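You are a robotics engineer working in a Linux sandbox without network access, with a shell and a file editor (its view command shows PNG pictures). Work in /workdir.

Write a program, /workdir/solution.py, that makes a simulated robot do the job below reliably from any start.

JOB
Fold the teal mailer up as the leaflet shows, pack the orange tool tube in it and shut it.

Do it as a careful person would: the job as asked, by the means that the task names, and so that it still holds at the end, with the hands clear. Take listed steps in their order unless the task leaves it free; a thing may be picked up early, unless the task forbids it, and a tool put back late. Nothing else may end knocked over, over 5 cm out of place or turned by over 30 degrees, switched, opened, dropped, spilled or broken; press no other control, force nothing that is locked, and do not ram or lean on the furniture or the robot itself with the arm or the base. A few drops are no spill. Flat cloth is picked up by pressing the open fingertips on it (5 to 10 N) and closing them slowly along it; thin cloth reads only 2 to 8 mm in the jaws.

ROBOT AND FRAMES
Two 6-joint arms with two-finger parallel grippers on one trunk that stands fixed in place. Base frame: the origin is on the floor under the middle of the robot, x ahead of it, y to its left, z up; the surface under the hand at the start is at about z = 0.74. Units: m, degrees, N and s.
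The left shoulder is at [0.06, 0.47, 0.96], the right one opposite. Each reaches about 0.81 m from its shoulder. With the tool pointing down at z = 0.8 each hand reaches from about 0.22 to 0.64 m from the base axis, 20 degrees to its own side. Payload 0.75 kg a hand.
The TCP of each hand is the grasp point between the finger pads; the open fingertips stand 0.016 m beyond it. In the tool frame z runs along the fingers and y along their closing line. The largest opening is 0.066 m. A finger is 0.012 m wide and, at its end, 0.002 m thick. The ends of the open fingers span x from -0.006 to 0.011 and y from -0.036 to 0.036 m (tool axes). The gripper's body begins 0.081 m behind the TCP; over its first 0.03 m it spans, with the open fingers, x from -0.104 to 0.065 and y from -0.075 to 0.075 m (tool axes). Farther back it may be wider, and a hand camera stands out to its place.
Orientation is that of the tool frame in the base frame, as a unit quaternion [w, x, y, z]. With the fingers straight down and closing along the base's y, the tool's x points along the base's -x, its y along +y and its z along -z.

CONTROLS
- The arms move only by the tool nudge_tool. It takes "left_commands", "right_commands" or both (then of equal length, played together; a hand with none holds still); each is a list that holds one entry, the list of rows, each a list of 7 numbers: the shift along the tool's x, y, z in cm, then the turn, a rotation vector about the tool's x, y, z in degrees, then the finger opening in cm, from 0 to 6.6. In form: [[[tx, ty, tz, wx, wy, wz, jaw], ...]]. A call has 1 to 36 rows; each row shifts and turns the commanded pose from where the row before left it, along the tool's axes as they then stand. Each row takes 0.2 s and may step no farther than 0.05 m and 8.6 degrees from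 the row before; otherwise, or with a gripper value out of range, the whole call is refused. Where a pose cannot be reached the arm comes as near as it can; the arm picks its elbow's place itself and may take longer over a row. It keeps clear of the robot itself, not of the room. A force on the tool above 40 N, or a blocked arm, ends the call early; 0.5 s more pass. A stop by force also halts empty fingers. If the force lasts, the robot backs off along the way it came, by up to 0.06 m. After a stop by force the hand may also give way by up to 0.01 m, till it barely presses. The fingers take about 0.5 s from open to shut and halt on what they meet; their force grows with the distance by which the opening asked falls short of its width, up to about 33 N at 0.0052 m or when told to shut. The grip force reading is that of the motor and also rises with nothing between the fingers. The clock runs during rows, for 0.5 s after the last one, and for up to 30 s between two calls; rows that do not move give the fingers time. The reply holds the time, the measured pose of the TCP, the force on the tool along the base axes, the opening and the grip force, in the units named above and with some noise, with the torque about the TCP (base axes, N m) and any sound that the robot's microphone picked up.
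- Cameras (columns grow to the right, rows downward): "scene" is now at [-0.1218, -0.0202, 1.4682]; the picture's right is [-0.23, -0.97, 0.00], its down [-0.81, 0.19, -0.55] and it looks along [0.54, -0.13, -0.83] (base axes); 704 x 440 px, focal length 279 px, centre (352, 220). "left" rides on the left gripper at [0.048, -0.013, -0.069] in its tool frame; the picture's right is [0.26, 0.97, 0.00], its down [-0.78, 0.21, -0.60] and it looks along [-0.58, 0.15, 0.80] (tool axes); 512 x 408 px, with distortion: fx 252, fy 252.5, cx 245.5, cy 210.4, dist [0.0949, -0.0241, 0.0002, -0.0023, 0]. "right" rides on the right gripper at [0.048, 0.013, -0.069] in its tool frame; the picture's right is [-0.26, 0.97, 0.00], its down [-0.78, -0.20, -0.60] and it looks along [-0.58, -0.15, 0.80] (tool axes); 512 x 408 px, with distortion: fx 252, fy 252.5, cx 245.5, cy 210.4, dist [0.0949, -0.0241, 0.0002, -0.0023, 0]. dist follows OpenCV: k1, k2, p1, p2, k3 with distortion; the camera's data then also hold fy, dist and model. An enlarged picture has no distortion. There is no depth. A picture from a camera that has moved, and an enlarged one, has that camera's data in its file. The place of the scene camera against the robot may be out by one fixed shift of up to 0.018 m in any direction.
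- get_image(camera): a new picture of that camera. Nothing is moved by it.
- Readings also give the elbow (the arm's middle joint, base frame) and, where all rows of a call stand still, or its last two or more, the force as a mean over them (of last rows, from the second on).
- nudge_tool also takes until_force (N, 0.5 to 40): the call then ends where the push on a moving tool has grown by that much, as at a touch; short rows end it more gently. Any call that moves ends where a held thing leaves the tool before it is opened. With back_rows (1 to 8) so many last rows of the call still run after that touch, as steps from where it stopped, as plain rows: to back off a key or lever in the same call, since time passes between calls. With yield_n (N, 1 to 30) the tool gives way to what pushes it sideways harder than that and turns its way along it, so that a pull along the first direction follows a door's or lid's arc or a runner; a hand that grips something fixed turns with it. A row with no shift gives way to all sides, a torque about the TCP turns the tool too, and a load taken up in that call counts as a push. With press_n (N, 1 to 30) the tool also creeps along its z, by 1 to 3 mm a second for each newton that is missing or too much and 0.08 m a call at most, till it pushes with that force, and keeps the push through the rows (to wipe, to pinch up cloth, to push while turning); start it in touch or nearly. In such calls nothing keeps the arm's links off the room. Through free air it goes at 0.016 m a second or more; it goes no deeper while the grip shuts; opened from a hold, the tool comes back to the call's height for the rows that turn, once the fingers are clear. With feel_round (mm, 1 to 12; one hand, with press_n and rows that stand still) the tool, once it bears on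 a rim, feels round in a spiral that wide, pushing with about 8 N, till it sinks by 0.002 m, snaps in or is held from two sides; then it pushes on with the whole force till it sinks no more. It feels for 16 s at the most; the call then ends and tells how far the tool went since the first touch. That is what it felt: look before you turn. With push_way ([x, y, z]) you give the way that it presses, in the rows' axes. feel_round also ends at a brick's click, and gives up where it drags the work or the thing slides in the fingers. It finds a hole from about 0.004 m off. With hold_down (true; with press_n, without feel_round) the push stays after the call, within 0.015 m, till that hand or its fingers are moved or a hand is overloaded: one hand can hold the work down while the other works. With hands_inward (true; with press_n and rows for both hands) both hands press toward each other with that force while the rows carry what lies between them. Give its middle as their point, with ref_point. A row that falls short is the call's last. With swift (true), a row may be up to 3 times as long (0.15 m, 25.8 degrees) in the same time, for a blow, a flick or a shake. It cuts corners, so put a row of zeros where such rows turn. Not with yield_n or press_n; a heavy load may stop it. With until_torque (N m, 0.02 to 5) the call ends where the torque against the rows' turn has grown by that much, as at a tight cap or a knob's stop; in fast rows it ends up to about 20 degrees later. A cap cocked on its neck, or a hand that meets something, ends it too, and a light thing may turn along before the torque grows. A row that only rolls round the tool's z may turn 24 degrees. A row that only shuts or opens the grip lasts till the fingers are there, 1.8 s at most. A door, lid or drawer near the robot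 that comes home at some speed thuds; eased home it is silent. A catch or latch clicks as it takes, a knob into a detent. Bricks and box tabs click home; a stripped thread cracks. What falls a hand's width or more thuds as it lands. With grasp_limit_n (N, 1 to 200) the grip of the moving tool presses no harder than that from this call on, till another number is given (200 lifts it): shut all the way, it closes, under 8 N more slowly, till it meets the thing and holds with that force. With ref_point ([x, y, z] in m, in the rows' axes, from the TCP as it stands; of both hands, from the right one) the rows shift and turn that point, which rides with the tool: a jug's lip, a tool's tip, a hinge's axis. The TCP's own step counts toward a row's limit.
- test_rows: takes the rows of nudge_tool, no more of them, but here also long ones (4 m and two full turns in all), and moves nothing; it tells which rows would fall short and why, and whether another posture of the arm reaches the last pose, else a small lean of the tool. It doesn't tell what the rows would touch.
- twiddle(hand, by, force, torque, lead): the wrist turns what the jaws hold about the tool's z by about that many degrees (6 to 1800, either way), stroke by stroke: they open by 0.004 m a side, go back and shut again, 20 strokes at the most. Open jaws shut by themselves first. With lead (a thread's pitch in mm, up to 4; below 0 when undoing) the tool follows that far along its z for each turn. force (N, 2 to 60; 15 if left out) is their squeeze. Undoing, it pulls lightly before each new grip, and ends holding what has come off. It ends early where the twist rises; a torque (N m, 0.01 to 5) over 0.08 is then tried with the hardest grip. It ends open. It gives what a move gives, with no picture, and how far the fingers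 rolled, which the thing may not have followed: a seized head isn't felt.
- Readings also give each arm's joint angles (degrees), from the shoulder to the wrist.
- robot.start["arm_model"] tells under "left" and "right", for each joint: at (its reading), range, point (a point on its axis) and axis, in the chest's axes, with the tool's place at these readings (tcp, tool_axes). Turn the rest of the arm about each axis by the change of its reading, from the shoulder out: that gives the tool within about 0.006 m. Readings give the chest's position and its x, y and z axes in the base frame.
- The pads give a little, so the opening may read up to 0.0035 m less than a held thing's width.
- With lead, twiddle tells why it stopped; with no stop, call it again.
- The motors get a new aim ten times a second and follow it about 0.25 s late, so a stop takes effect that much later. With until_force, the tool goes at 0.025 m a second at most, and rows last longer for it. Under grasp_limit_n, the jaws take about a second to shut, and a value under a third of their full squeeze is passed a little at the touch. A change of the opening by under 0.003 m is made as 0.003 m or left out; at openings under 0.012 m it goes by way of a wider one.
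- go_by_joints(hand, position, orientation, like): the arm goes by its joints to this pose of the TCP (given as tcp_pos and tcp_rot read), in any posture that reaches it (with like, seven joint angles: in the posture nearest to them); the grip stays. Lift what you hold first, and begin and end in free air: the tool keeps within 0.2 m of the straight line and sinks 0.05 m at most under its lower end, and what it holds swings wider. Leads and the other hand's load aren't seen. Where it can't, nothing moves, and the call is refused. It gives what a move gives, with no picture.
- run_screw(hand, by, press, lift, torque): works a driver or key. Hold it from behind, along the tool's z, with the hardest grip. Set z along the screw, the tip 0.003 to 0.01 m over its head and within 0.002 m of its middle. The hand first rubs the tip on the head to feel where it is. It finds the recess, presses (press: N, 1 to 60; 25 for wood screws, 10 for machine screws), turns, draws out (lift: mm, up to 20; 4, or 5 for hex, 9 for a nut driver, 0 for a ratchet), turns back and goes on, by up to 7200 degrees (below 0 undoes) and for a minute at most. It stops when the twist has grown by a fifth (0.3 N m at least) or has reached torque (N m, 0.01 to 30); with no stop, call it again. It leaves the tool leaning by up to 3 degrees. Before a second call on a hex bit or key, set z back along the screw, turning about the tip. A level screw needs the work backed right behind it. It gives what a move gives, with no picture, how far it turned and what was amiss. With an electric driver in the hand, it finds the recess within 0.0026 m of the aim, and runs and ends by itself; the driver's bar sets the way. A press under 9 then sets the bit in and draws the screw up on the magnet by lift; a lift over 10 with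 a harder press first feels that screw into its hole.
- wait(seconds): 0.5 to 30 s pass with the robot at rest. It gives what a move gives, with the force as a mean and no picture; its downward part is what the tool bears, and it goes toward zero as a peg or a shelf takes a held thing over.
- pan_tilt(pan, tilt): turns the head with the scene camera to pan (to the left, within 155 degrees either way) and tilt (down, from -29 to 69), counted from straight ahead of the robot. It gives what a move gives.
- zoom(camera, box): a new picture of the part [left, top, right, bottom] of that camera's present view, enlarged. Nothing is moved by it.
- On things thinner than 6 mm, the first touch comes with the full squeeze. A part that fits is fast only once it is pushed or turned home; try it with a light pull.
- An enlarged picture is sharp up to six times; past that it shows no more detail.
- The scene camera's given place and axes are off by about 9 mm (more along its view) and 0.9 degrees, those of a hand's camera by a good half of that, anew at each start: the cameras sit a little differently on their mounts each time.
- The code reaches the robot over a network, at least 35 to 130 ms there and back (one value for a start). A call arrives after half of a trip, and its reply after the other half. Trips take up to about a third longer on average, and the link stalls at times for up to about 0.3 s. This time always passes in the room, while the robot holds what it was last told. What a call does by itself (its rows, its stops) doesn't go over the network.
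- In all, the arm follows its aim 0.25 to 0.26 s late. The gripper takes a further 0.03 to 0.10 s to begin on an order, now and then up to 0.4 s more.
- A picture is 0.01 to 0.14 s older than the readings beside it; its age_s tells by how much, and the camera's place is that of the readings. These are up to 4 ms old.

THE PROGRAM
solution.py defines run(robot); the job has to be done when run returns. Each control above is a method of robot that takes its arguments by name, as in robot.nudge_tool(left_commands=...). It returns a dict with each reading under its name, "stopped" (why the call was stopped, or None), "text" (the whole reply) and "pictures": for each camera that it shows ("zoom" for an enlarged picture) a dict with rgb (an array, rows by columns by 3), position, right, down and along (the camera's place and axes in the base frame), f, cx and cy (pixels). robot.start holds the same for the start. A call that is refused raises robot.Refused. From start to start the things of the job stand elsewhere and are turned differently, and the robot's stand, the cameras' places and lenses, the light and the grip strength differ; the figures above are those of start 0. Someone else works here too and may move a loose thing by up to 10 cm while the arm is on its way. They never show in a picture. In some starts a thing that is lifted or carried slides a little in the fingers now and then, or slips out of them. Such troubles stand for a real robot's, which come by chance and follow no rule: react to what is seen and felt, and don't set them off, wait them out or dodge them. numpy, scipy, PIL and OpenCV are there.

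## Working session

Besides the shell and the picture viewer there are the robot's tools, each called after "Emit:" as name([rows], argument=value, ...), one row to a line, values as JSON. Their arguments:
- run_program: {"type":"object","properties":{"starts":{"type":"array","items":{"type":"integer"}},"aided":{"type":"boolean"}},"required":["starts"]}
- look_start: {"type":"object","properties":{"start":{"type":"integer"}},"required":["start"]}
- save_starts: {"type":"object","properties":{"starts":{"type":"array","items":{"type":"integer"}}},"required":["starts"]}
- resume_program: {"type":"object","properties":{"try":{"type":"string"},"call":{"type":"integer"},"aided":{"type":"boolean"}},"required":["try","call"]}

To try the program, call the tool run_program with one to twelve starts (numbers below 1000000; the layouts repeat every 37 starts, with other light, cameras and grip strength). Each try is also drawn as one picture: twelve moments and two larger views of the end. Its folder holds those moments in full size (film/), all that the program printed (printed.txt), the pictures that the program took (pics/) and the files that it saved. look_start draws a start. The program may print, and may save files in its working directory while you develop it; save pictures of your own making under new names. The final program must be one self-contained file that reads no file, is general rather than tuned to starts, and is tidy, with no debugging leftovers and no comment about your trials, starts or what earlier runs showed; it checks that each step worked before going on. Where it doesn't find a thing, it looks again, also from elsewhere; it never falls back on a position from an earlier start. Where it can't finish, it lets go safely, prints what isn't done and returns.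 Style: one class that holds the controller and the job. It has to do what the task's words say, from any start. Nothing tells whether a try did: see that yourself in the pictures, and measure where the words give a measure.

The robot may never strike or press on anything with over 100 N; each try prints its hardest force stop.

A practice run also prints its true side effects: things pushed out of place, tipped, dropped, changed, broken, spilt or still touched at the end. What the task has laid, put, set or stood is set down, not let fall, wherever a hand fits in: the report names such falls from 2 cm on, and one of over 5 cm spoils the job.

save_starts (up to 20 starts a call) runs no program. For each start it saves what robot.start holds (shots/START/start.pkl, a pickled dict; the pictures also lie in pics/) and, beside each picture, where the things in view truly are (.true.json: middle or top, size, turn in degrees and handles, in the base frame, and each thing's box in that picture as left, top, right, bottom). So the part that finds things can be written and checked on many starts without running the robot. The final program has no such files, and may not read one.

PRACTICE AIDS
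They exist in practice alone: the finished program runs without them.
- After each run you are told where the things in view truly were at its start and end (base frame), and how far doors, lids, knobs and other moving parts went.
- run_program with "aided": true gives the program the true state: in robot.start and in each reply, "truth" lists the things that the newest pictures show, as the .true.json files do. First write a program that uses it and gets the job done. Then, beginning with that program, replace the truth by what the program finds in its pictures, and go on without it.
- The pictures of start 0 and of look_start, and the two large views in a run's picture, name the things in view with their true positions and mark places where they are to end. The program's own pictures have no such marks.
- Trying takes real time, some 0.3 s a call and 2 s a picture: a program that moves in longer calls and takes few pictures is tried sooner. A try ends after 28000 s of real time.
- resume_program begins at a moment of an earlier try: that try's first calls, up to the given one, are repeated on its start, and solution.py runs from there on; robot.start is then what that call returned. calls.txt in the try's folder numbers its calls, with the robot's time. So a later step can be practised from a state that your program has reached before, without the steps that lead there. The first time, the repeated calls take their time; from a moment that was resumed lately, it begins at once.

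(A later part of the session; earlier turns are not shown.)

View /workdir/m.png

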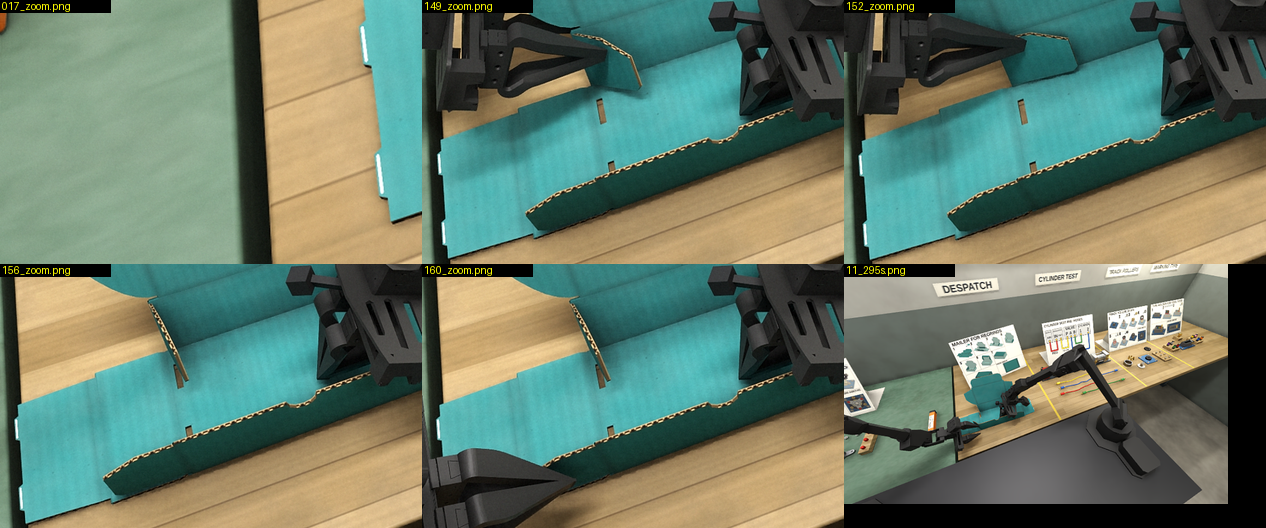

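```bash
cd /workdir && ls && cat ctl.py
```

```text
__pycache__
cal.pkl
cal2.pkl
cal3.pkl
core.py
ctl.py
dev.py
flat.png
harness.py
kin.py
last.sh
m.png
m1.py
m2.py
mock.py
mont.py
o.txt
ops.py
pics
plot.py
runs
shots
solution.py
start0
t1.py
t10.py
t11.py
t12.py
t2.py
t3.py
t4.py
t5.py
t6.py
t7.py
t8.py
t9.py
views.pkl
vis.py
import numpy as np
from scipy.spatial.transform import Rotation

SIDE = {'left': 1, 'right': -1}
TABLE = 0.74
TIP = np.array([0.0047, 0, 0.016])           # middle of the fingertips, tool frame
SERVO = np.array([130, 220, 250, 35, 125, 10.])   # joint stiffness, N m / rad
MOST_TRIM = np.radians([4, 2.5, 2, 7, 2.5, 5])
Q_LOW = np.radians([-175, -104, 2, -175, -105, -175])
Q_HIGH = np.radians([175, 70, 178, 175, 126, 175])
UPRIGHT = np.array([0, 0.5, 1.3, 0, 20, 0])       # picks the posture with the wrist bent downward
READ_SIGN = {'left': np.array([-1, 1, 1, -1, 1, -1]), 'right': np.ones(6)}
FLANGE = np.array([[0, 0, 1], [0, 1, 0], [-1, 0, 0.]])
X, Y, Z = np.eye(3)


def cos(deg):
    return np.cos(np.radians(deg))


def sin(deg):
    return np.sin(np.radians(deg))


def turn(axis, deg):
    return Rotation.from_rotvec(np.radians(deg) * np.asarray(axis, float)).as_matrix()


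def rotvec(R):
    return Rotation.from_matrix(R).as_rotvec()


def lean(azimuth, tilt, roll=0):
    """A tool pointing down, rolled about the vertical, whose body then leans toward an azimuth."""
    return turn([-sin(azimuth), cos(azimuth), 0], tilt) @ turn(Z, roll) @ np.diag([-1., 1, -1])


def shoulder(hand):
    return np.array([0.06, 0.47 * SIDE[hand], 0.96])


def forward(hand, q):
    """TCP position and axes, and each joint's axis and a point on it."""
    d = np.degrees(q)
    waist = turn(Z, d[0])
    upper = waist @ turn(Y, d[1])
    fore = upper @ turn(Y, d[2] - 90)
    twist = fore @ turn(X, d[3])
    bend = twist @ turn(Y, d[4])
    elbow = shoulder(hand) + upper @ [0.06, 0, 0.3]
    wrist = elbow + 0.3 * fore[:, 0]
    axes = np.array([Z, upper[:, 1], fore[:, 1], fore[:, 0], twist[:, 1], bend[:, 0]])
    points = np.array([shoulder(hand), shoulder(hand), elbow, wrist, wrist, wrist])
    return wrist + 0.2 * bend[:, 0], bend @ turn(X, d[5]) @ FLANGE, axes, points


def inverse(hand, p, R, near):
    """The joint angles nearest to `near` that put the TCP at p, R; None when out of reach."""
    w = p - 0.2 * R[:, 2] - shoulder(hand)
    a, b, d, crook = np.hypot(0.06, 0.3), 0.3, np.linalg.norm(w), np.arctan2(0.06, 0.3)
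    if d >= a + b:
        return None
    q1 = np.arctan2(w[1], w[0])
    q2 = np.arctan2(np.hypot(w[0], w[1]), w[2]) - np.arccos((a * a + d * d - b * b) / (2 * a * d)) - crook
    q3 = np.pi - np.arccos((a * a + b * b - d * d) / (2 * a * b)) + crook
    N = (turn(Z, np.degrees(q1)) @ turn(Y, np.degrees(q2 + q3) - 90)).T @ R @ FLANGE.T
    q4, q5, q6 = np.arctan2(N[1, 0], -N[2, 0]), np.arccos(np.clip(N[0, 0], -1, 1)), np.arctan2(N[0, 1], N[0, 2])
    both = [np.array([q1, q2, q3, q4, q5, q6]),
            np.array([q1, q2, q3, q4 - np.copysign(np.pi, q4), -q5, q6 - np.copysign(np.pi, q6)])]
    return min(both, key=lambda q: np.abs(q - near).sum())


class Trouble(Exception):
    """A step went wrong."""


class Ctl:
    DROOP = 1

    def __init__(self, robot):
        self.robot, self.reply = robot, robot.start
        self.fault = {h: np.zeros(12) for h in SIDE}     # joint offsets, then shift and turn of the arm's foot
        self.jaw = {h: 66. for h in SIDE}
        self.sent, self.goal, self.push, self.drift, self.trim = {}, {}, {}, {}, {}
        self.origin, self.axes = np.array([0.3, 0, TABLE]), np.eye(3)    # the mailer's frame
        self.end = 1      # -1 mirrors the waypoints from the back of the mailer to its front
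        self.resync()

    # ------------------------------------------------------------------ arms

    def read(self, hand):
        w, x, y, z = self.reply[hand + '_tcp_rot']
        return np.array(self.reply[hand + '_tcp_pos']), Rotation.from_quat([x, y, z, w]).as_matrix()

    def joints(self, hand):
        q = np.radians(np.delete(self.reply[hand + '_joint angles'], 2)) * READ_SIGN[hand]
        fine = inverse(hand, *self.read(hand), q)
        return q if fine is None or np.abs(fine - q).max() > 0.02 else fine

    @staticmethod
    def true_tcp(hand, q, fault):
        p, R = forward(hand, q + fault[:6])[:2]
        foot = Rotation.from_rotvec(fault[9:12]).as_matrix()
        return shoulder(hand) + fault[6:9] + foot @ (p - shoulder(hand)), foot @ R

    def true_tip(self, hand):
        p, R = self.true_tcp(hand, self.joints(hand), self.fault[hand])
        return p + R @ TIP, R

    def solve(self, hand, tip, R, near):
        """The joint readings at which the fingertips truly are at this pose."""
        fault = self.fault[hand]
        foot = Rotation.from_rotvec(fault[9:12]).as_matrix()
        q = inverse(hand, shoulder(hand) + foot.T @ (tip - R @ TIP - fault[6:9] - shoulder(hand)), foot.T @ R, near)
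        if q is None or (q - fault[:6] < Q_LOW).any() or (q - fault[:6] > Q_HIGH).any():
            raise Trouble(f'the {hand} hand cannot reach {tip.round(3)}')
        return q - fault[:6]

    def resync(self):
        """Take the measured poses as the commanded ones, as the robot does after a stop."""
        for h in SIDE:
            self.sent[h] = self.read(h)
            self.goal[h] = (*self.true_tip(h), self.joints(h))
            self.push[h], self.drift[h], self.trim[h] = np.zeros(3), np.zeros(6), np.zeros(6)

    def command(self, hand):
        """The pose to ask for, so that the soft, rubbing joints end at the goal and push as wanted."""
        tip, _, q = self.goal[hand]
        _, R, axes, points = forward(hand, q)
        moment = 0.88 * (points[2] - points[0]) + 1.44 * (points[3] - points[0]) + 0.103 * R[:, 2] - 0.014 * R[:, 0]
        load = 9.81 * np.cross(axes[1], Z) @ moment
        droop = np.array([-0.02, -0.175 * load, -0.35, 0.05, -0.17, -0.08])
        friction = self.drift[hand] * [0.14, 0.52 + 0.075 * load, 0.42, 0.17, 0.18, 0.15]
        give = np.cross(axes, tip - points) @ self.push[hand] / SERVO
        return forward(hand, q + self.trim[hand] + np.radians(self.DROOP * droop + friction) + give)[:2]

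    def row(self, hand):
        (p0, R0), (p, R) = self.sent[hand], self.command(hand)
        step, twist = p - p0, np.degrees(rotvec(R0.T @ R))
        share = 1 / max(1, np.linalg.norm(step) / 0.049, np.linalg.norm(twist) / 8.5)
        self.sent[hand] = p0 + share * step, R0 @ turn(twist, share)
        return [float(a) for a in (*(100 * share * R0.T @ step), *(share * twist), self.jaw[hand] / 10)]

    def jump(self, hand, way, near=UPRIGHT):
        """Go by the joints; this also ties the commanded pose to a known one."""
        tip, R = way[:2]
        q = self.solve(hand, tip, R, near)
        self.drift[hand], self.push[hand], self.trim[hand] = np.sign(q - self.joints(hand)), np.zeros(3), np.zeros(6)
        self.goal[hand] = tip, R, q
        p, R = self.sent[hand] = self.command(hand)
        x, y, z, w = map(float, Rotation.from_matrix(R).as_quat())
        like = np.insert(np.degrees(q) * READ_SIGN[hand], 2, 0)
        self.reply = self.robot.go_by_joints(hand=hand, position=[float(a) for a in p], orientation=[w, x, y, z],
                                             like=[float(a) for a in like])

    def plan(self, ways, speed, spin):
        """Cut each hand's way into steps of one row: (tip, R, joints, jaw, the leg's last jaw, push)."""
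        legs = {}
        for h, way in ways.items():
            last, legs[h] = (*self.goal[h][:2], self.jaw[h], self.push[h]), []
            for point in way:
                twist = np.degrees(rotvec(last[1].T @ point[1]))
                need = max(5000 * np.linalg.norm(point[0] - last[0]) / speed, 5 * np.linalg.norm(twist) / spin,
                           np.linalg.norm(point[3] - last[3]) / 6, abs(point[2] - last[2]) / 22, 1)
                legs[h].append([last, point, twist, int(np.ceil(need - 1e-6))])
                last = point
        if len({len(leg) for leg in legs.values()}) == 1:
            for together in zip(*legs.values()):
                count = max(leg[3] for leg in together)
                for leg in together:
                    leg[3] = count
        steps = {h: [] for h in legs}
        for h in legs:
            q = self.goal[h][2]
            for a, b, twist, count in legs[h]:
                for k in np.arange(1, count + 1) / count:
                    tip, R = a[0] + (b[0] - a[0]) * k, a[1] @ turn(twist, k)
                    q = self.solve(h, tip, R, q)
                    steps[h].append((tip, R, q, a[2] + (b[2] - a[2]) * k, b[2], a[3] + (b[3] - a[3]) * k))
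        return steps

    def move(self, ways, speed=150, hold=0, spin=33, trim=None, **options):
        """Lead the hands through their lists of waypoints, in step where the lists are equally long.

        With trim, that share of the present error is added to what the hands lean against a load; else that fades."""
        steps = self.plan(ways, speed, spin)
        total = max(map(len, steps.values())) + hold
        trims = {h: (self.trim[h], np.zeros(6) if trim is None else
                     np.clip(self.trim[h] + trim * (self.goal[h][2] - self.joints(h)), -MOST_TRIM, MOST_TRIM)) for h in steps}
        for first in range(0, total, 36):
            rows = {h: [] for h in steps}
            for h in steps:
                for i in range(first, min(first + 36, total)):
                    tip, R, q, jaw, last_jaw, self.push[h] = steps[h][min(i, len(steps[h]) - 1)]
                    self.drift[h] = np.clip(self.drift[h] + (q - self.goal[h][2]) / 0.002, -1, 1)
                    self.trim[h] = trims[h][0] + (trims[h][1] - trims[h][0]) * min(1, (i + 1) / min(len(steps[h]), 4))
                    self.goal[h] = tip, R, q
                    if abs(jaw - last_jaw) < 3.5 or jaw < 12 and last_jaw < self.jaw[h]:
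                        self.jaw[h] = last_jaw
                    elif abs(jaw - self.jaw[h]) > 3.5 and jaw >= 12:
                        self.jaw[h] = jaw
                    rows[h].append(self.row(h))
            self.reply = self.robot.nudge_tool(**{h + '_commands': [r] for h, r in rows.items()}, **options)
            if self.reply['stopped']:
                self.resync()
                raise Trouble(self.reply['stopped'])

    def stay(self, hand):
        return *self.goal[hand][:2], self.jaw[hand], self.push[hand]

    def miss(self, hand):
        return 1000 * np.linalg.norm(self.true_tip(hand)[0] - self.goal[hand][0])

    def shortfall(self, hand, way):
        """The force along a direction that would make up for what the fingertips lag that way."""
        tip, _, q = self.goal[hand]
        _, _, axes, points = forward(hand, q)
        return way @ (tip - self.true_tip(hand)[0]) / ((np.cross(axes, tip - points) @ way) ** 2 / SERVO).sum()

    def follow(self, hand, way, speed=40, rounds=3):
        """Follow waypoints one call at a time, making up for what the load bends the arm."""
        for point in way:
            self.move({hand: [point]}, speed, 1, 25, trim=0.8)
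        for _ in range(rounds):
            if self.miss(hand) > 1.5:
                self.move({hand: [self.stay(hand)]}, hold=1, trim=0.8)

    # ------------------------------------------------------ the mailer's frame

    def at(self, hand, p, R, jaw=0, push=(0, 0, 0), finger=0):
        """A waypoint in the mailer's frame (mm), written for the left hand and mirrored for the right.

        p is where the middle of the fingertips goes, or with finger = +-1 the tip on that side of the tool's y."""
        frame = self.frame(hand)
        p = np.array(p, float) - R[:, 1] * finger * (jaw / 2 + 1.5)
        return self.origin + frame @ p / 1000, frame @ R * [1, self.end * SIDE[hand], 1], jaw, frame @ push

    def frame(self, hand):
        return self.axes * [self.end, SIDE[hand], 1]

    def where(self, hand, finger=0):
        """The measured place of a fingertip, in the terms of at()."""
        tip, R = self.true_tip(hand)
        tip = tip + R[:, 1] * finger * self.end * SIDE[hand] * (self.reply[hand + '_grip_width'] / 2 + 0.0015)
        return 1000 * (tip - self.origin) @ self.frame(hand)
```

```bash
cd /workdir && cat ops.py && cat harness.py && cat solution.py
```

```text
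from ctl import *
OTHER = {'left': 'right', 'right': 'left'}
DOWN = lean(0, 0)
class Ops(Ctl):
    def base(self, hand, p, R, jaw=0):
        flip = np.diag([1., SIDE[hand], 1])
        return flip @ p + TABLE * Z, flip @ R @ flip, jaw, np.zeros(3)

    def home(self, hand, q):
        """The hand's resting place out at its own side, with the wrist as in these joint angles."""
        p, R = self.true_tcp(hand, np.r_[np.radians([-15 * SIDE[hand], -5, 112]), q[3:]], self.fault[hand])
        return p + R @ TIP, R, self.jaw[hand], np.zeros(3)

    def rise(self, hand, mm, jaw=None):
        tip, R, _ = self.goal[hand]
        return tip + Z * mm / 1000, R, self.jaw[hand] if jaw is None else jaw, np.zeros(3)

    def reach(self, ways, speed=150, near=UPRIGHT):
        """Take up each hand's posture out at its own side, then bring it in along its way."""
        for h, way in ways.items():
            q = self.solve(h, *way[-1][:2], near)
            for point in way[::-1]:
                q = self.solve(h, *point[:2], q)
            self.jump(h, self.home(h, q), q)
        self.move(ways, speed, 1)

    def leave(self, *hands, up=70):
        ways = {h: [self.rise(h, up), self.home(h, self.goal[h][2])] for h in hands}
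        self.move(ways)

    def hold_down(self, spots, force=16, over=90, near=UPRIGHT):
        """Set closed fingertips on the card and press it to the table."""
        self.reach({h: [self.at(h, (*p, over), R), self.at(h, (*p, 14), R)] for h, (p, R) in spots.items()}, near=near)
        self.move({h: [self.at(h, (*p, 3), R), self.at(h, (*p, 3), R, 0, -force * Z)] for h, (p, R) in spots.items()}, 30, 2)

    def let_go(self, *hands):
        self.move({h: [self.rise(h, 1), self.rise(h, 10)] for h in hands}, 40)
        self.leave(*hands)

    def slide(self, x, y, heading, spot, R):
        self.hold_down({h: (spot, R) for h in SIDE}, 7)
        start, yaw = self.origin, np.degrees(rotvec(self.axes)[2])
        ways = {h: [] for h in SIDE}
        for k in np.linspace(0, 1, 7)[1:]:
            self.origin, self.axes = start + k * (np.array([x, y, TABLE]) - start), turn(Z, yaw + k * (heading - yaw))
            for h in SIDE:
                ways[h].append(self.at(h, (*spot, 3), R, 0, -7 * Z))
        self.move(ways, 50, 2)
        for _ in range(3):
            self.note('slid', *self.where('left'), *self.where('right'))
            if max(map(self.miss, SIDE)) < 4:
                break
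            self.move({h: [self.stay(h)] for h in SIDE}, hold=2, trim=0.9)
        self.let_go(*SIDE)

    def pry(self, hand, hinge, out, length, top, R, near=UPRIGHT):
        """Push the lower finger against a flat panel's cut edge and carry that edge up by friction."""
        o, hinge = np.array([cos(out), sin(out), 0]), np.array([*hinge, 0.])
        finger = np.sign(R[:, 1] @ o)

        def spot(r, z, inward=0, down=0):
            return self.at(hand, hinge + o * r + Z * z, R, 66, -o * inward - Z * down, finger)

        def felt():
            p = self.where(hand, finger)
            return (p - hinge) @ o, p[2]

        self.reach({hand: [spot(length + 10, 80), spot(length + 9, 10)]}, near=near)
        self.move({hand: [spot(length + 7, 2), spot(length + 6, -2, 0, 3)]}, 30, 2)
        _, z = felt()
        self.move({hand: [spot(length - 1.5, z - 0.8, 4, 1), spot(length - 1.5, z - 0.8, 9)]}, 20, 2)
        r = felt()[0] - 1.5
        self.note('pry', z, r + 1.5 - length)
        arc = [(a, np.interp(a, [20, 50], [9, 3])) for a in (4, 9, 14, 20, *np.linspace(28, top, 4))]
        self.move({hand: [spot(r * cos(a) + 1.5 * sin(a), z + 1.5 + r * sin(a) - 1.5 * cos(a), f * cos(a), f * sin(a))
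                          for a, f in arc]}, 30, 5)
        self.move({hand: [spot((r + 12) * cos(top), (r + 12) * sin(top)), spot(length + 15, 25)]}, 80)

    def fork(self, hand, wall, r, v, behind, jaw=66, push=(0, 0, 0), lag=0):
        """The outer fingertip behind the wall at that angle, the hand reaching in from the side."""
        rise, swing = (np.interp(wall, (0, 20, 45, 75, 115, 140), row) for row in (
            (34, 28, 10, 0, 0, -5), (0, 3, 22, 30, 31, 32)))
        F = turn(-Y, wall)
        R = turn(-Y, wall - lag) @ turn(X, rise) @ turn(Z, -swing) @ lean(90, 90)
        return self.at(hand, np.array([56.5, 0, 1.5]) + F @ [r, v, -behind], R, jaw, F @ push, finger=1)

    def raise_wall(self, hand):
        holder = OTHER[hand]
        self.hold_down({holder: ((-10, 10), lean(0, 0, -165)) if self.end > 0 else ((-4, 14), lean(0, 3, -15))})
        self.pry(hand, (78, 90.5), 90, 53.5, 36, lean(90, 15))
        self.note('ear', shot=1)
        way = lambda a, v, behind=2, r=42: self.fork(hand, a, r, v, behind, lag=min(a / 4, 5 + max(a - 45, 0) / 4))
        self.leave(hand, up=30)
        self.reach({hand: [way(0, 200, -60, 38), way(0, 165, -14, 38)]}, near=-UPRIGHT)
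        self.move({hand: [way(0, 145, -5, 38), way(0, 120, -2, 38), way(0, 89, -1, 38)]}, 50, 1)
        self.note('under', *self.where(hand, 1), shot=1)
        self.move({hand: [way(a, 88, r=38) for a in (10, 20, 30, 42)]}, 25, 3)
        self.note('up', *self.where(hand, 1), shot=1)
        self.move({hand: [way(20, 92), way(9, 96), way(9, 76)]}, 30, 1)
        self.note('in', *self.where(hand, 1), shot=1)
        self.follow(hand, [way(a, 77) for a in (25, 40, 55, 70, 85)], rounds=2)
        self.note('arc', *self.where(hand, 1), shot=1)
        self.reply = self.robot.wait(seconds=5)
        self.move({hand: [way(a, 77) for a in (70, 55, 45)] + [way(45, 77, 10), way(45, 165, 0, 70)]}, 60)
        self.leave(hand)
        self.let_go(holder)
        self.note('end', shot=1)

    def take_wall(self, hand, rest):
        self.reach({hand: [self.fork(hand, rest, 110, 200, 21, 40, lag=-5), self.fork(hand, rest, 75, 150, 21, 40, lag=-5)]}, near=-UPRIGHT)
        self.move({hand: [self.fork(hand, rest, 43, 77, 16, 40, lag=-5), self.fork(hand, rest, 43, 77, 1.5, 0, lag=-5)]}, 60, 3)
        self.note('grip', *self.where(hand), 1000 * self.reply[hand + '_grip_width'], shot=1)

    def drag(self, hand, x, y, heading):
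        """Pull the mailer over the table by what the hand holds."""
        tip, R, _ = self.goal[hand]
        start, axes, way = self.origin, self.axes, []
        yaw = np.degrees(rotvec(axes)[2])
        for k in np.linspace(0, 1, 5)[1:]:
            self.origin, self.axes = start + k * (np.array([x, y, TABLE]) - start), turn(Z, yaw + k * (heading - yaw))
            way.append((self.origin + self.axes @ axes.T @ (tip - start) + 0.002 * Z, self.axes @ axes.T @ R, 0, 0 * Z))
        self.move({hand: way}, 70, 1)
        self.note('dragged', *self.where(hand), shot=1)

    def overfold(self, hand, rest, top):
        def way(a, drive):
            down, lag = (np.interp(a, (55, 80, 100, 140), row) for row in ((2, 18, 20, 10), (-8, -8, -4, 8)))
            return self.fork(hand, a, 43, 77, 1.5, 0, (-down * (drive > 0), 0, drive), lag)
        self.move({hand: [way(a, np.interp(a, (55, 100), (1, 6))) for a in np.linspace(rest, 115, 5)[1:]]}, 20, 1, 20)
        self.note('115', *self.where(hand), shot=1)
        drive = 7
        for a in (127, top, top, top):
            self.move({hand: [way(a, drive)]}, 30, 2, 20)
            z = self.where(hand)[2] - 1.5 - 43 * sin(a)
            self.note('over', a, drive, z, *self.where(hand), shot=1)
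            drive = np.clip(drive + z, 4, 18)
        self.reply = self.robot.wait(seconds=8)
        self.move({hand: [way(a, 0) for a in (125, 110, 95, 84)]}, 40, 1)
        self.note('back', *self.where(hand), shot=1)

    def release_wall(self, hand):
        self.move({hand: [self.fork(hand, 84, 43, 77, 16, 30), self.fork(hand, 84, 85, 155, 16, 30)]}, 100)
        self.leave(hand, up=30)
        self.note('end', shot=1)

    def hold_floor(self, hand):
        self.end = 1
        self.hold_down({hand: ((-22, 15), lean(90, 30, 90))})

    def fold_ear(self, hand, wall):
        """Sweep the ear inward with one finger, then pinch it flat against its wall."""
        F = turn(-Y, wall)
        R = F @ turn(Z, -29) @ lean(90, 90)

        def way(n, v, jaw=36, push=(0, 0, 0), r=34):
            return self.at(hand, np.array([56.5, 0, 1.5]) + F @ [r, v, n], R, jaw, F @ push, finger=-1)

        self.reach({hand: [way(-10, 200, 0, r=110), way(-10, 160, 0, r=58)]}, near=-UPRIGHT)
        self.move({hand: [way(-9, 116, 0)]}, 60, 1)
        self.note('behind', *self.where(hand, -1), shot=1)
        self.move({hand: [way(*a, push=(0, -f * sin(e), f * cos(e))) for *a, f, e in (
            (2, 116, 14, 1, 10), (15, 110, 28, 2, 35), (23, 100, 36, 3, 65), (24, 88, 36, 4, 95), (20, 76, 36, 6, 125))]}, 30, 3)
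        self.note('swept', *self.where(hand, -1), shot=1)
        self.move({hand: [way(3, 76, 0, (0, -3, 0))]}, hold=3)
        self.reply = self.robot.wait(seconds=8)
        self.note('pinched', *self.where(hand), 1000 * self.reply[hand + '_grip_width'], shot=1)
        self.move({hand: [way(20, 76), way(22, 100), way(22, 160, r=75)]}, 50)
        self.leave(hand, up=30)
        self.note('end', shot=1)

    @staticmethod
    def astride(tilt, pitch=8):
        """The tool across a side wall, leaning outward, its camera bracket toward the front."""
        return lean(90, tilt) @ turn(Y, pitch) @ turn(Z, 180)

    def roller(self, hand, outer, bend, tilt, jaw, s=27, push=0, gap=0, u=-20):
        """The inner fingertip on the side flap's last panel, with the outer wall and the double crease at these angles."""
        way = lambda a: np.array([0, cos(a), sin(a)])
        normal = way(outer + bend + 90)
        p = np.array([u, 93.5, 1.5]) + 53.5 * way(outer) + 7 * way(outer + bend / 2) + s * way(outer + bend) - (2.5 + gap) * normal
        return self.at(hand, p, self.astride(tilt), jaw, push * normal, finger=1)

    def raise_side(self, hand):
        self.pry(hand, (0, 150), 90, 56.5, 55, self.astride(15, 0), -UPRIGHT)
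        self.note('pried', shot=1)
        flat = lambda v, z: self.at(hand, (-10, v, z), self.astride(57, 0), 66, finger=-1)

        def way(a, tilt, gap=0, r=42):
            p = np.array([-10, 93.5, 1.5]) + turn(X, a) @ [0, r, -2.5 - gap]
            return self.at(hand, p, self.astride(tilt, 0), 66, finger=-1)

        self.move({hand: [flat(235, 40), flat(222, 6)]}, 80)
        self.move({hand: [flat(205, 3), flat(190, 4), flat(170, 10), flat(150, 14), flat(135, 14)]}, 40, 1)
        self.note('under', *self.where(hand, -1), shot=1)
        self.follow(hand, [way(45, 50), way(70, 42), way(90, 33), way(101, 28)], rounds=2)
        self.note('up', *self.where(hand, -1), shot=1)
        self.reply = self.robot.wait(seconds=5)
        self.move({hand: [way(75, 33), way(52, 33), way(52, 33, 6), way(52, 33, 15, 120)]}, 80)
        self.note('free', shot=1)

    def roll_side(self, hand, outer, bend):
        way = lambda *a, **k: self.roller(hand, *a, **k)
        self.move({hand: [way(outer, bend, 60, 44, gap=55, s=60), way(outer, bend, 60, 44, gap=12)]}, 80)
        self.note('before', shot=1)
        for a in ((75, 42, 60, 46), (90, 62, 55, 48), (90, 90, 40, 44), (90, 115, 27, 38), (90, 140, 14, 30)):
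            self.move({hand: [way(*a, push=4)]}, 30, 1, 20)
            self.note('roll', *a, *self.where(hand, 1), shot=1)
        self.move({hand: [self.at(hand, (-26, 90, 28), self.astride(4), 0)]}, 30, 3)
        self.note('pinch', *self.where(hand), 1000 * self.reply[hand + '_grip_width'], shot=1)
        print(self.reply['text'][-300:])

    def lift_tube(self, hand, centre, heading):
        """Take the tube across its middle from above; heading is that of its long axis."""
        R = lean(0, 0, heading)
        spot = lambda z, jaw: (np.array([*centre[:2], TABLE + z / 1000]), R, jaw, 0 * Z)
        self.reach({hand: [spot(110, 55), spot(40, 55)]})
        self.move({hand: [spot(7, 55)]}, 60, 1)
        self.move({hand: [spot(7, 0)]}, hold=4)
        self.note('tube', 1000 * self.reply[hand + '_grip_width'])
        self.move({hand: [spot(100, 0)]}, 100)

    def park_tube(self, hand, x, y):
        spot = lambda z, jaw: (np.array([x, y, TABLE + z / 1000]), DOWN, jaw, 0 * Z)
        self.move({hand: [spot(100, 0), spot(20, 0)]})
        self.move({hand: [spot(6, 0)]}, 40, 2)
        self.move({hand: [spot(6, 45)]}, hold=2)
        self.leave(hand)
import sys,pickle,importlib; sys.path.insert(0,'/workdir')
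import numpy as np
from ops import *
import ops
from dev import zoomat
np.set_printoptions(precision=3,suppress=True,linewidth=200)
ab=lambda k:''.join(w[0] for w in k.split())
class Dev(Ops):
    mock=False; qh=None; quiet=False; half=55; aim=(20,0,50)
    def truth(s,r): return {t['name'].replace('teal mailer ',''):t for t in r.get('truth',[])}
    def take(s,T):
        s.ang=getattr(s,'ang',{}); s.ang.update({k:t['now'] for k,t in T.items() if 'now' in t and (s.mock or 'teal' not in k)})
    def snap(s,aim=None,half=None):
        return s.truth(s.robot.reply() if s.mock else zoomat(s.robot,s.origin+s.axes@np.array(aim or s.aim)/1000,half or s.half,s.cam))
    def measure(s):
        T=s.snap(); s.take(T); t=T.get('teal mailer')
        if t: s.origin=np.array([*t['centre'][:2],0.74]); s.axes=turn(Z,t['yaw']+90)
        return T
    def peek(s,key,aim,half=12):
        T=s.snap(aim,half); s.take(T); print('peek',' '.join(f"{ab(k)}={x['now']:.0f}" for k,x in sorted(T.items()) if 'now' in x)); return s.ang[key]
    def note(s,tag,*a,shot=0,aim=None,half=None,**view):
        if s.quiet: return
        t=f"{tag} {' '.join(f'{x:.1f}' for x in a)}"
        if shot or s.mock:
            T=s.snap(aim,half); m=T.get('teal mailer')
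            t+=' | '+' '.join(f"{ab(k)}={x['now']:.0f}" for k,x in sorted(T.items()) if abs(x.get('now',0))>0.5)
            if m: t+=f" | M{(1000*s.axes.T@(np.array(m['centre'])-s.origin)-[0,0,1.5]).round().astype(int)} {m['yaw']+90-np.degrees(rotvec(s.axes)[2]):.0f} t{m['tilt']}"
        for h in SIDE:
            e=1000*s.axes.T@(s.true_tip(h)[0]-s.goal[h][0])
            if np.linalg.norm(e)>2.5: t+=f' {h[0]}err{e.round().astype(int)}'
            if abs(s.trim[h]).max()>0.005: t+=f" {h[0]}F{(s.axes.T@s.reply[h+'_contact_force']).round().astype(int)}"
        if s.mock:
            t+=' '+s.robot.report()+(' '+str(np.degrees(s.goal[s.qh][2]).round().astype(int)) if s.qh else '')
            if shot: s.robot.shot(tag,**{**s.view,**view})
        print(t)
    def save(s,name):
        d=dict(s.__dict__); d.pop('robot'); pickle.dump(d,open(name+'.pkl','wb')); print('SAVE',name,s.reply['t'])
    @classmethod
    def load(k,robot,path):
        s=k.__new__(k); s.__dict__.update(pickle.load(open(path,'rb'))); s.robot=robot; return s
def setcal(s,st):
    C=pickle.load(open('/workdir/cal3.pkl','rb')); s.fault={h:np.r_[C[st,h][:6],C[st,h][12:]] for h in SIDE}
def real(robot,st=18):
    s=Dev(robot); s.cam=robot.start['pictures']['scene']; setcal(s,st); s.resync()
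    for h in('right','left'): s.jump(h,s.home(h,np.radians([0,0,0,0,70,0])))
    s.measure(); return s
def mocked(view={},**kw):
    import mock
    r=mock.Mock(**kw); Dev.mock=True; Dev.DROOP=0; s=Dev(r); s.view=view
    for h in SIDE: s.jump(h,s.home(h,np.radians([0,0,0,0,70,0])))
    s.measure(); return s
def clearance(s,h,way,ang={},skip=(),near=None,other=True):
    """least gap (mm) of the hand at a waypoint to the things of the surrogate"""
    import mujoco
    r=s.robot; m=r.m
    if not hasattr(r,'d2'): r.d2=mujoco.MjData(m)
    d=r.d2; d.qpos[:]=r.d.qpos
    try: q=s.solve(h,way[0],way[1],np.array([0,.5,1.3,0,1.5,0]) if near is None else near)
    except Trouble: return -99,'reach',None
    d.qpos[r.ai[h]:r.ai[h]+8]=[*q,way[2]/2000,way[2]/2000]
    for n,i in zip(r.N,r.qa):
        for k in(n,n.split(' ',1)[-1]):
            if k in ang: d.qpos[i]=np.radians(ang[k])
    mujoco.mj_kinematics(m,d); best=(40,'')
    for g in r.G[h]:
        for o in r.O+(r.G[OTHER[h]] if other else []):
            if 'finger' in r.names[g] and r.names[o] in skip: continue
            if r.names[o]!='table' and np.linalg.norm(d.geom_xpos[g]-d.geom_xpos[o])>m.geom_rbound[g]+m.geom_rbound[o]+0.04: continue
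            e=1000*mujoco.mj_geomDistance(m,d,g,o,0.04,None)
            if 'finger' in r.names[g]: e=e*3+6
            if e<best[0] and e not in(0,6): best=(e,r.names[g].split()[1]+'|'+r.names[o])
    return round(best[0]),best[1],np.degrees(q).round().astype(int)
def search(s,h,cases,azs,tilts,rolls,jaw=0,finger=0,n=6,skip=('floor',),other=False):
    res=[]
    for az in azs:
      for tilt in tilts:
        for roll in rolls:
            c=min((clearance(s,h,s.at(h,p,lean(az,tilt,roll),jaw,finger=finger),ang,skip,other=other) for p,ang in cases),key=lambda c:c[0])
            if c[2] is not None and abs(c[2][[3,5]]).max()<160 and abs(c[2][4])>20 and c[2][2]>45: res.append((c[0],az,tilt,roll,c[1],c[2]))
    res.sort(key=lambda r:-r[0])
    for r in res[:n]: print('  ',*r)
def best(s,h,cases,x0,jaw=0,finger=0,skip=('floor','table'),flip=False,n=250,sig=(12,4,15),other=False,q5=18):
    """local random search of (az,tilt,roll)"""
    rng=np.random.default_rng(0); near=np.array([0,.5,1.3,0,-20 if flip else 20,0])
    def f(x):
        c=min((clearance(s,h,s.at(h,p,lean(*x),jaw,finger=finger),ang,skip,near,other) for p,ang in cases),key=lambda c:c[0])
        if c[2] is None: return (-99,'',None)
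        return (c[0]-max(0,abs(c[2][[3,5]]).max()-155)-2*max(0,q5-abs(c[2][4])),*c[1:])
    x=np.array(x0,float); b=f(x)
    for i in range(n):
        y=(x+rng.normal(size=3)*sig*rng.choice([.3,1,2])).round(); c=f(y)
        if c[0]>=b[0]: x,b=y,c
    print('  ',b[0],x.astype(int),*b[1:]); return x
import sys; sys.path.insert(0,'/workdir')
from harness import *
def run(robot):
    s=real(robot); s.quiet=True
    t=s.snap((200,150,0),40)['orange tool tube']
    s.lift_tube('left',t['centre'],t['yaw']); s.park_tube('left',0.48,0.31)
    zoomat(robot,(0.35,0.22,0.74),20,s.cam)
    s.slide(0.29,0,0,(0,115),DOWN); s.measure()
    s.raise_wall('left'); s.measure()
    s.take_wall('left',47); s.drag('left',0.36,0,0); s.overfold('left',47,139); s.drag('left',0.42,0,0); s.release_wall('left'); s.measure(); s.end=-1
    s.raise_wall('left'); s.measure()
    s.take_wall('left',50); s.overfold('left',50,139); s.drag('left',0.385,0,0); s.release_wall('left'); s.measure(); s.save('a'); s.quiet=False
    s.half=35; s.aim=(0,60,30)
    s.hold_floor('right'); s.note('held',shot=1); s.fold_ear('left',76); s.end=-1; s.fold_ear('left',78); s.end=1; s.save('b')
```

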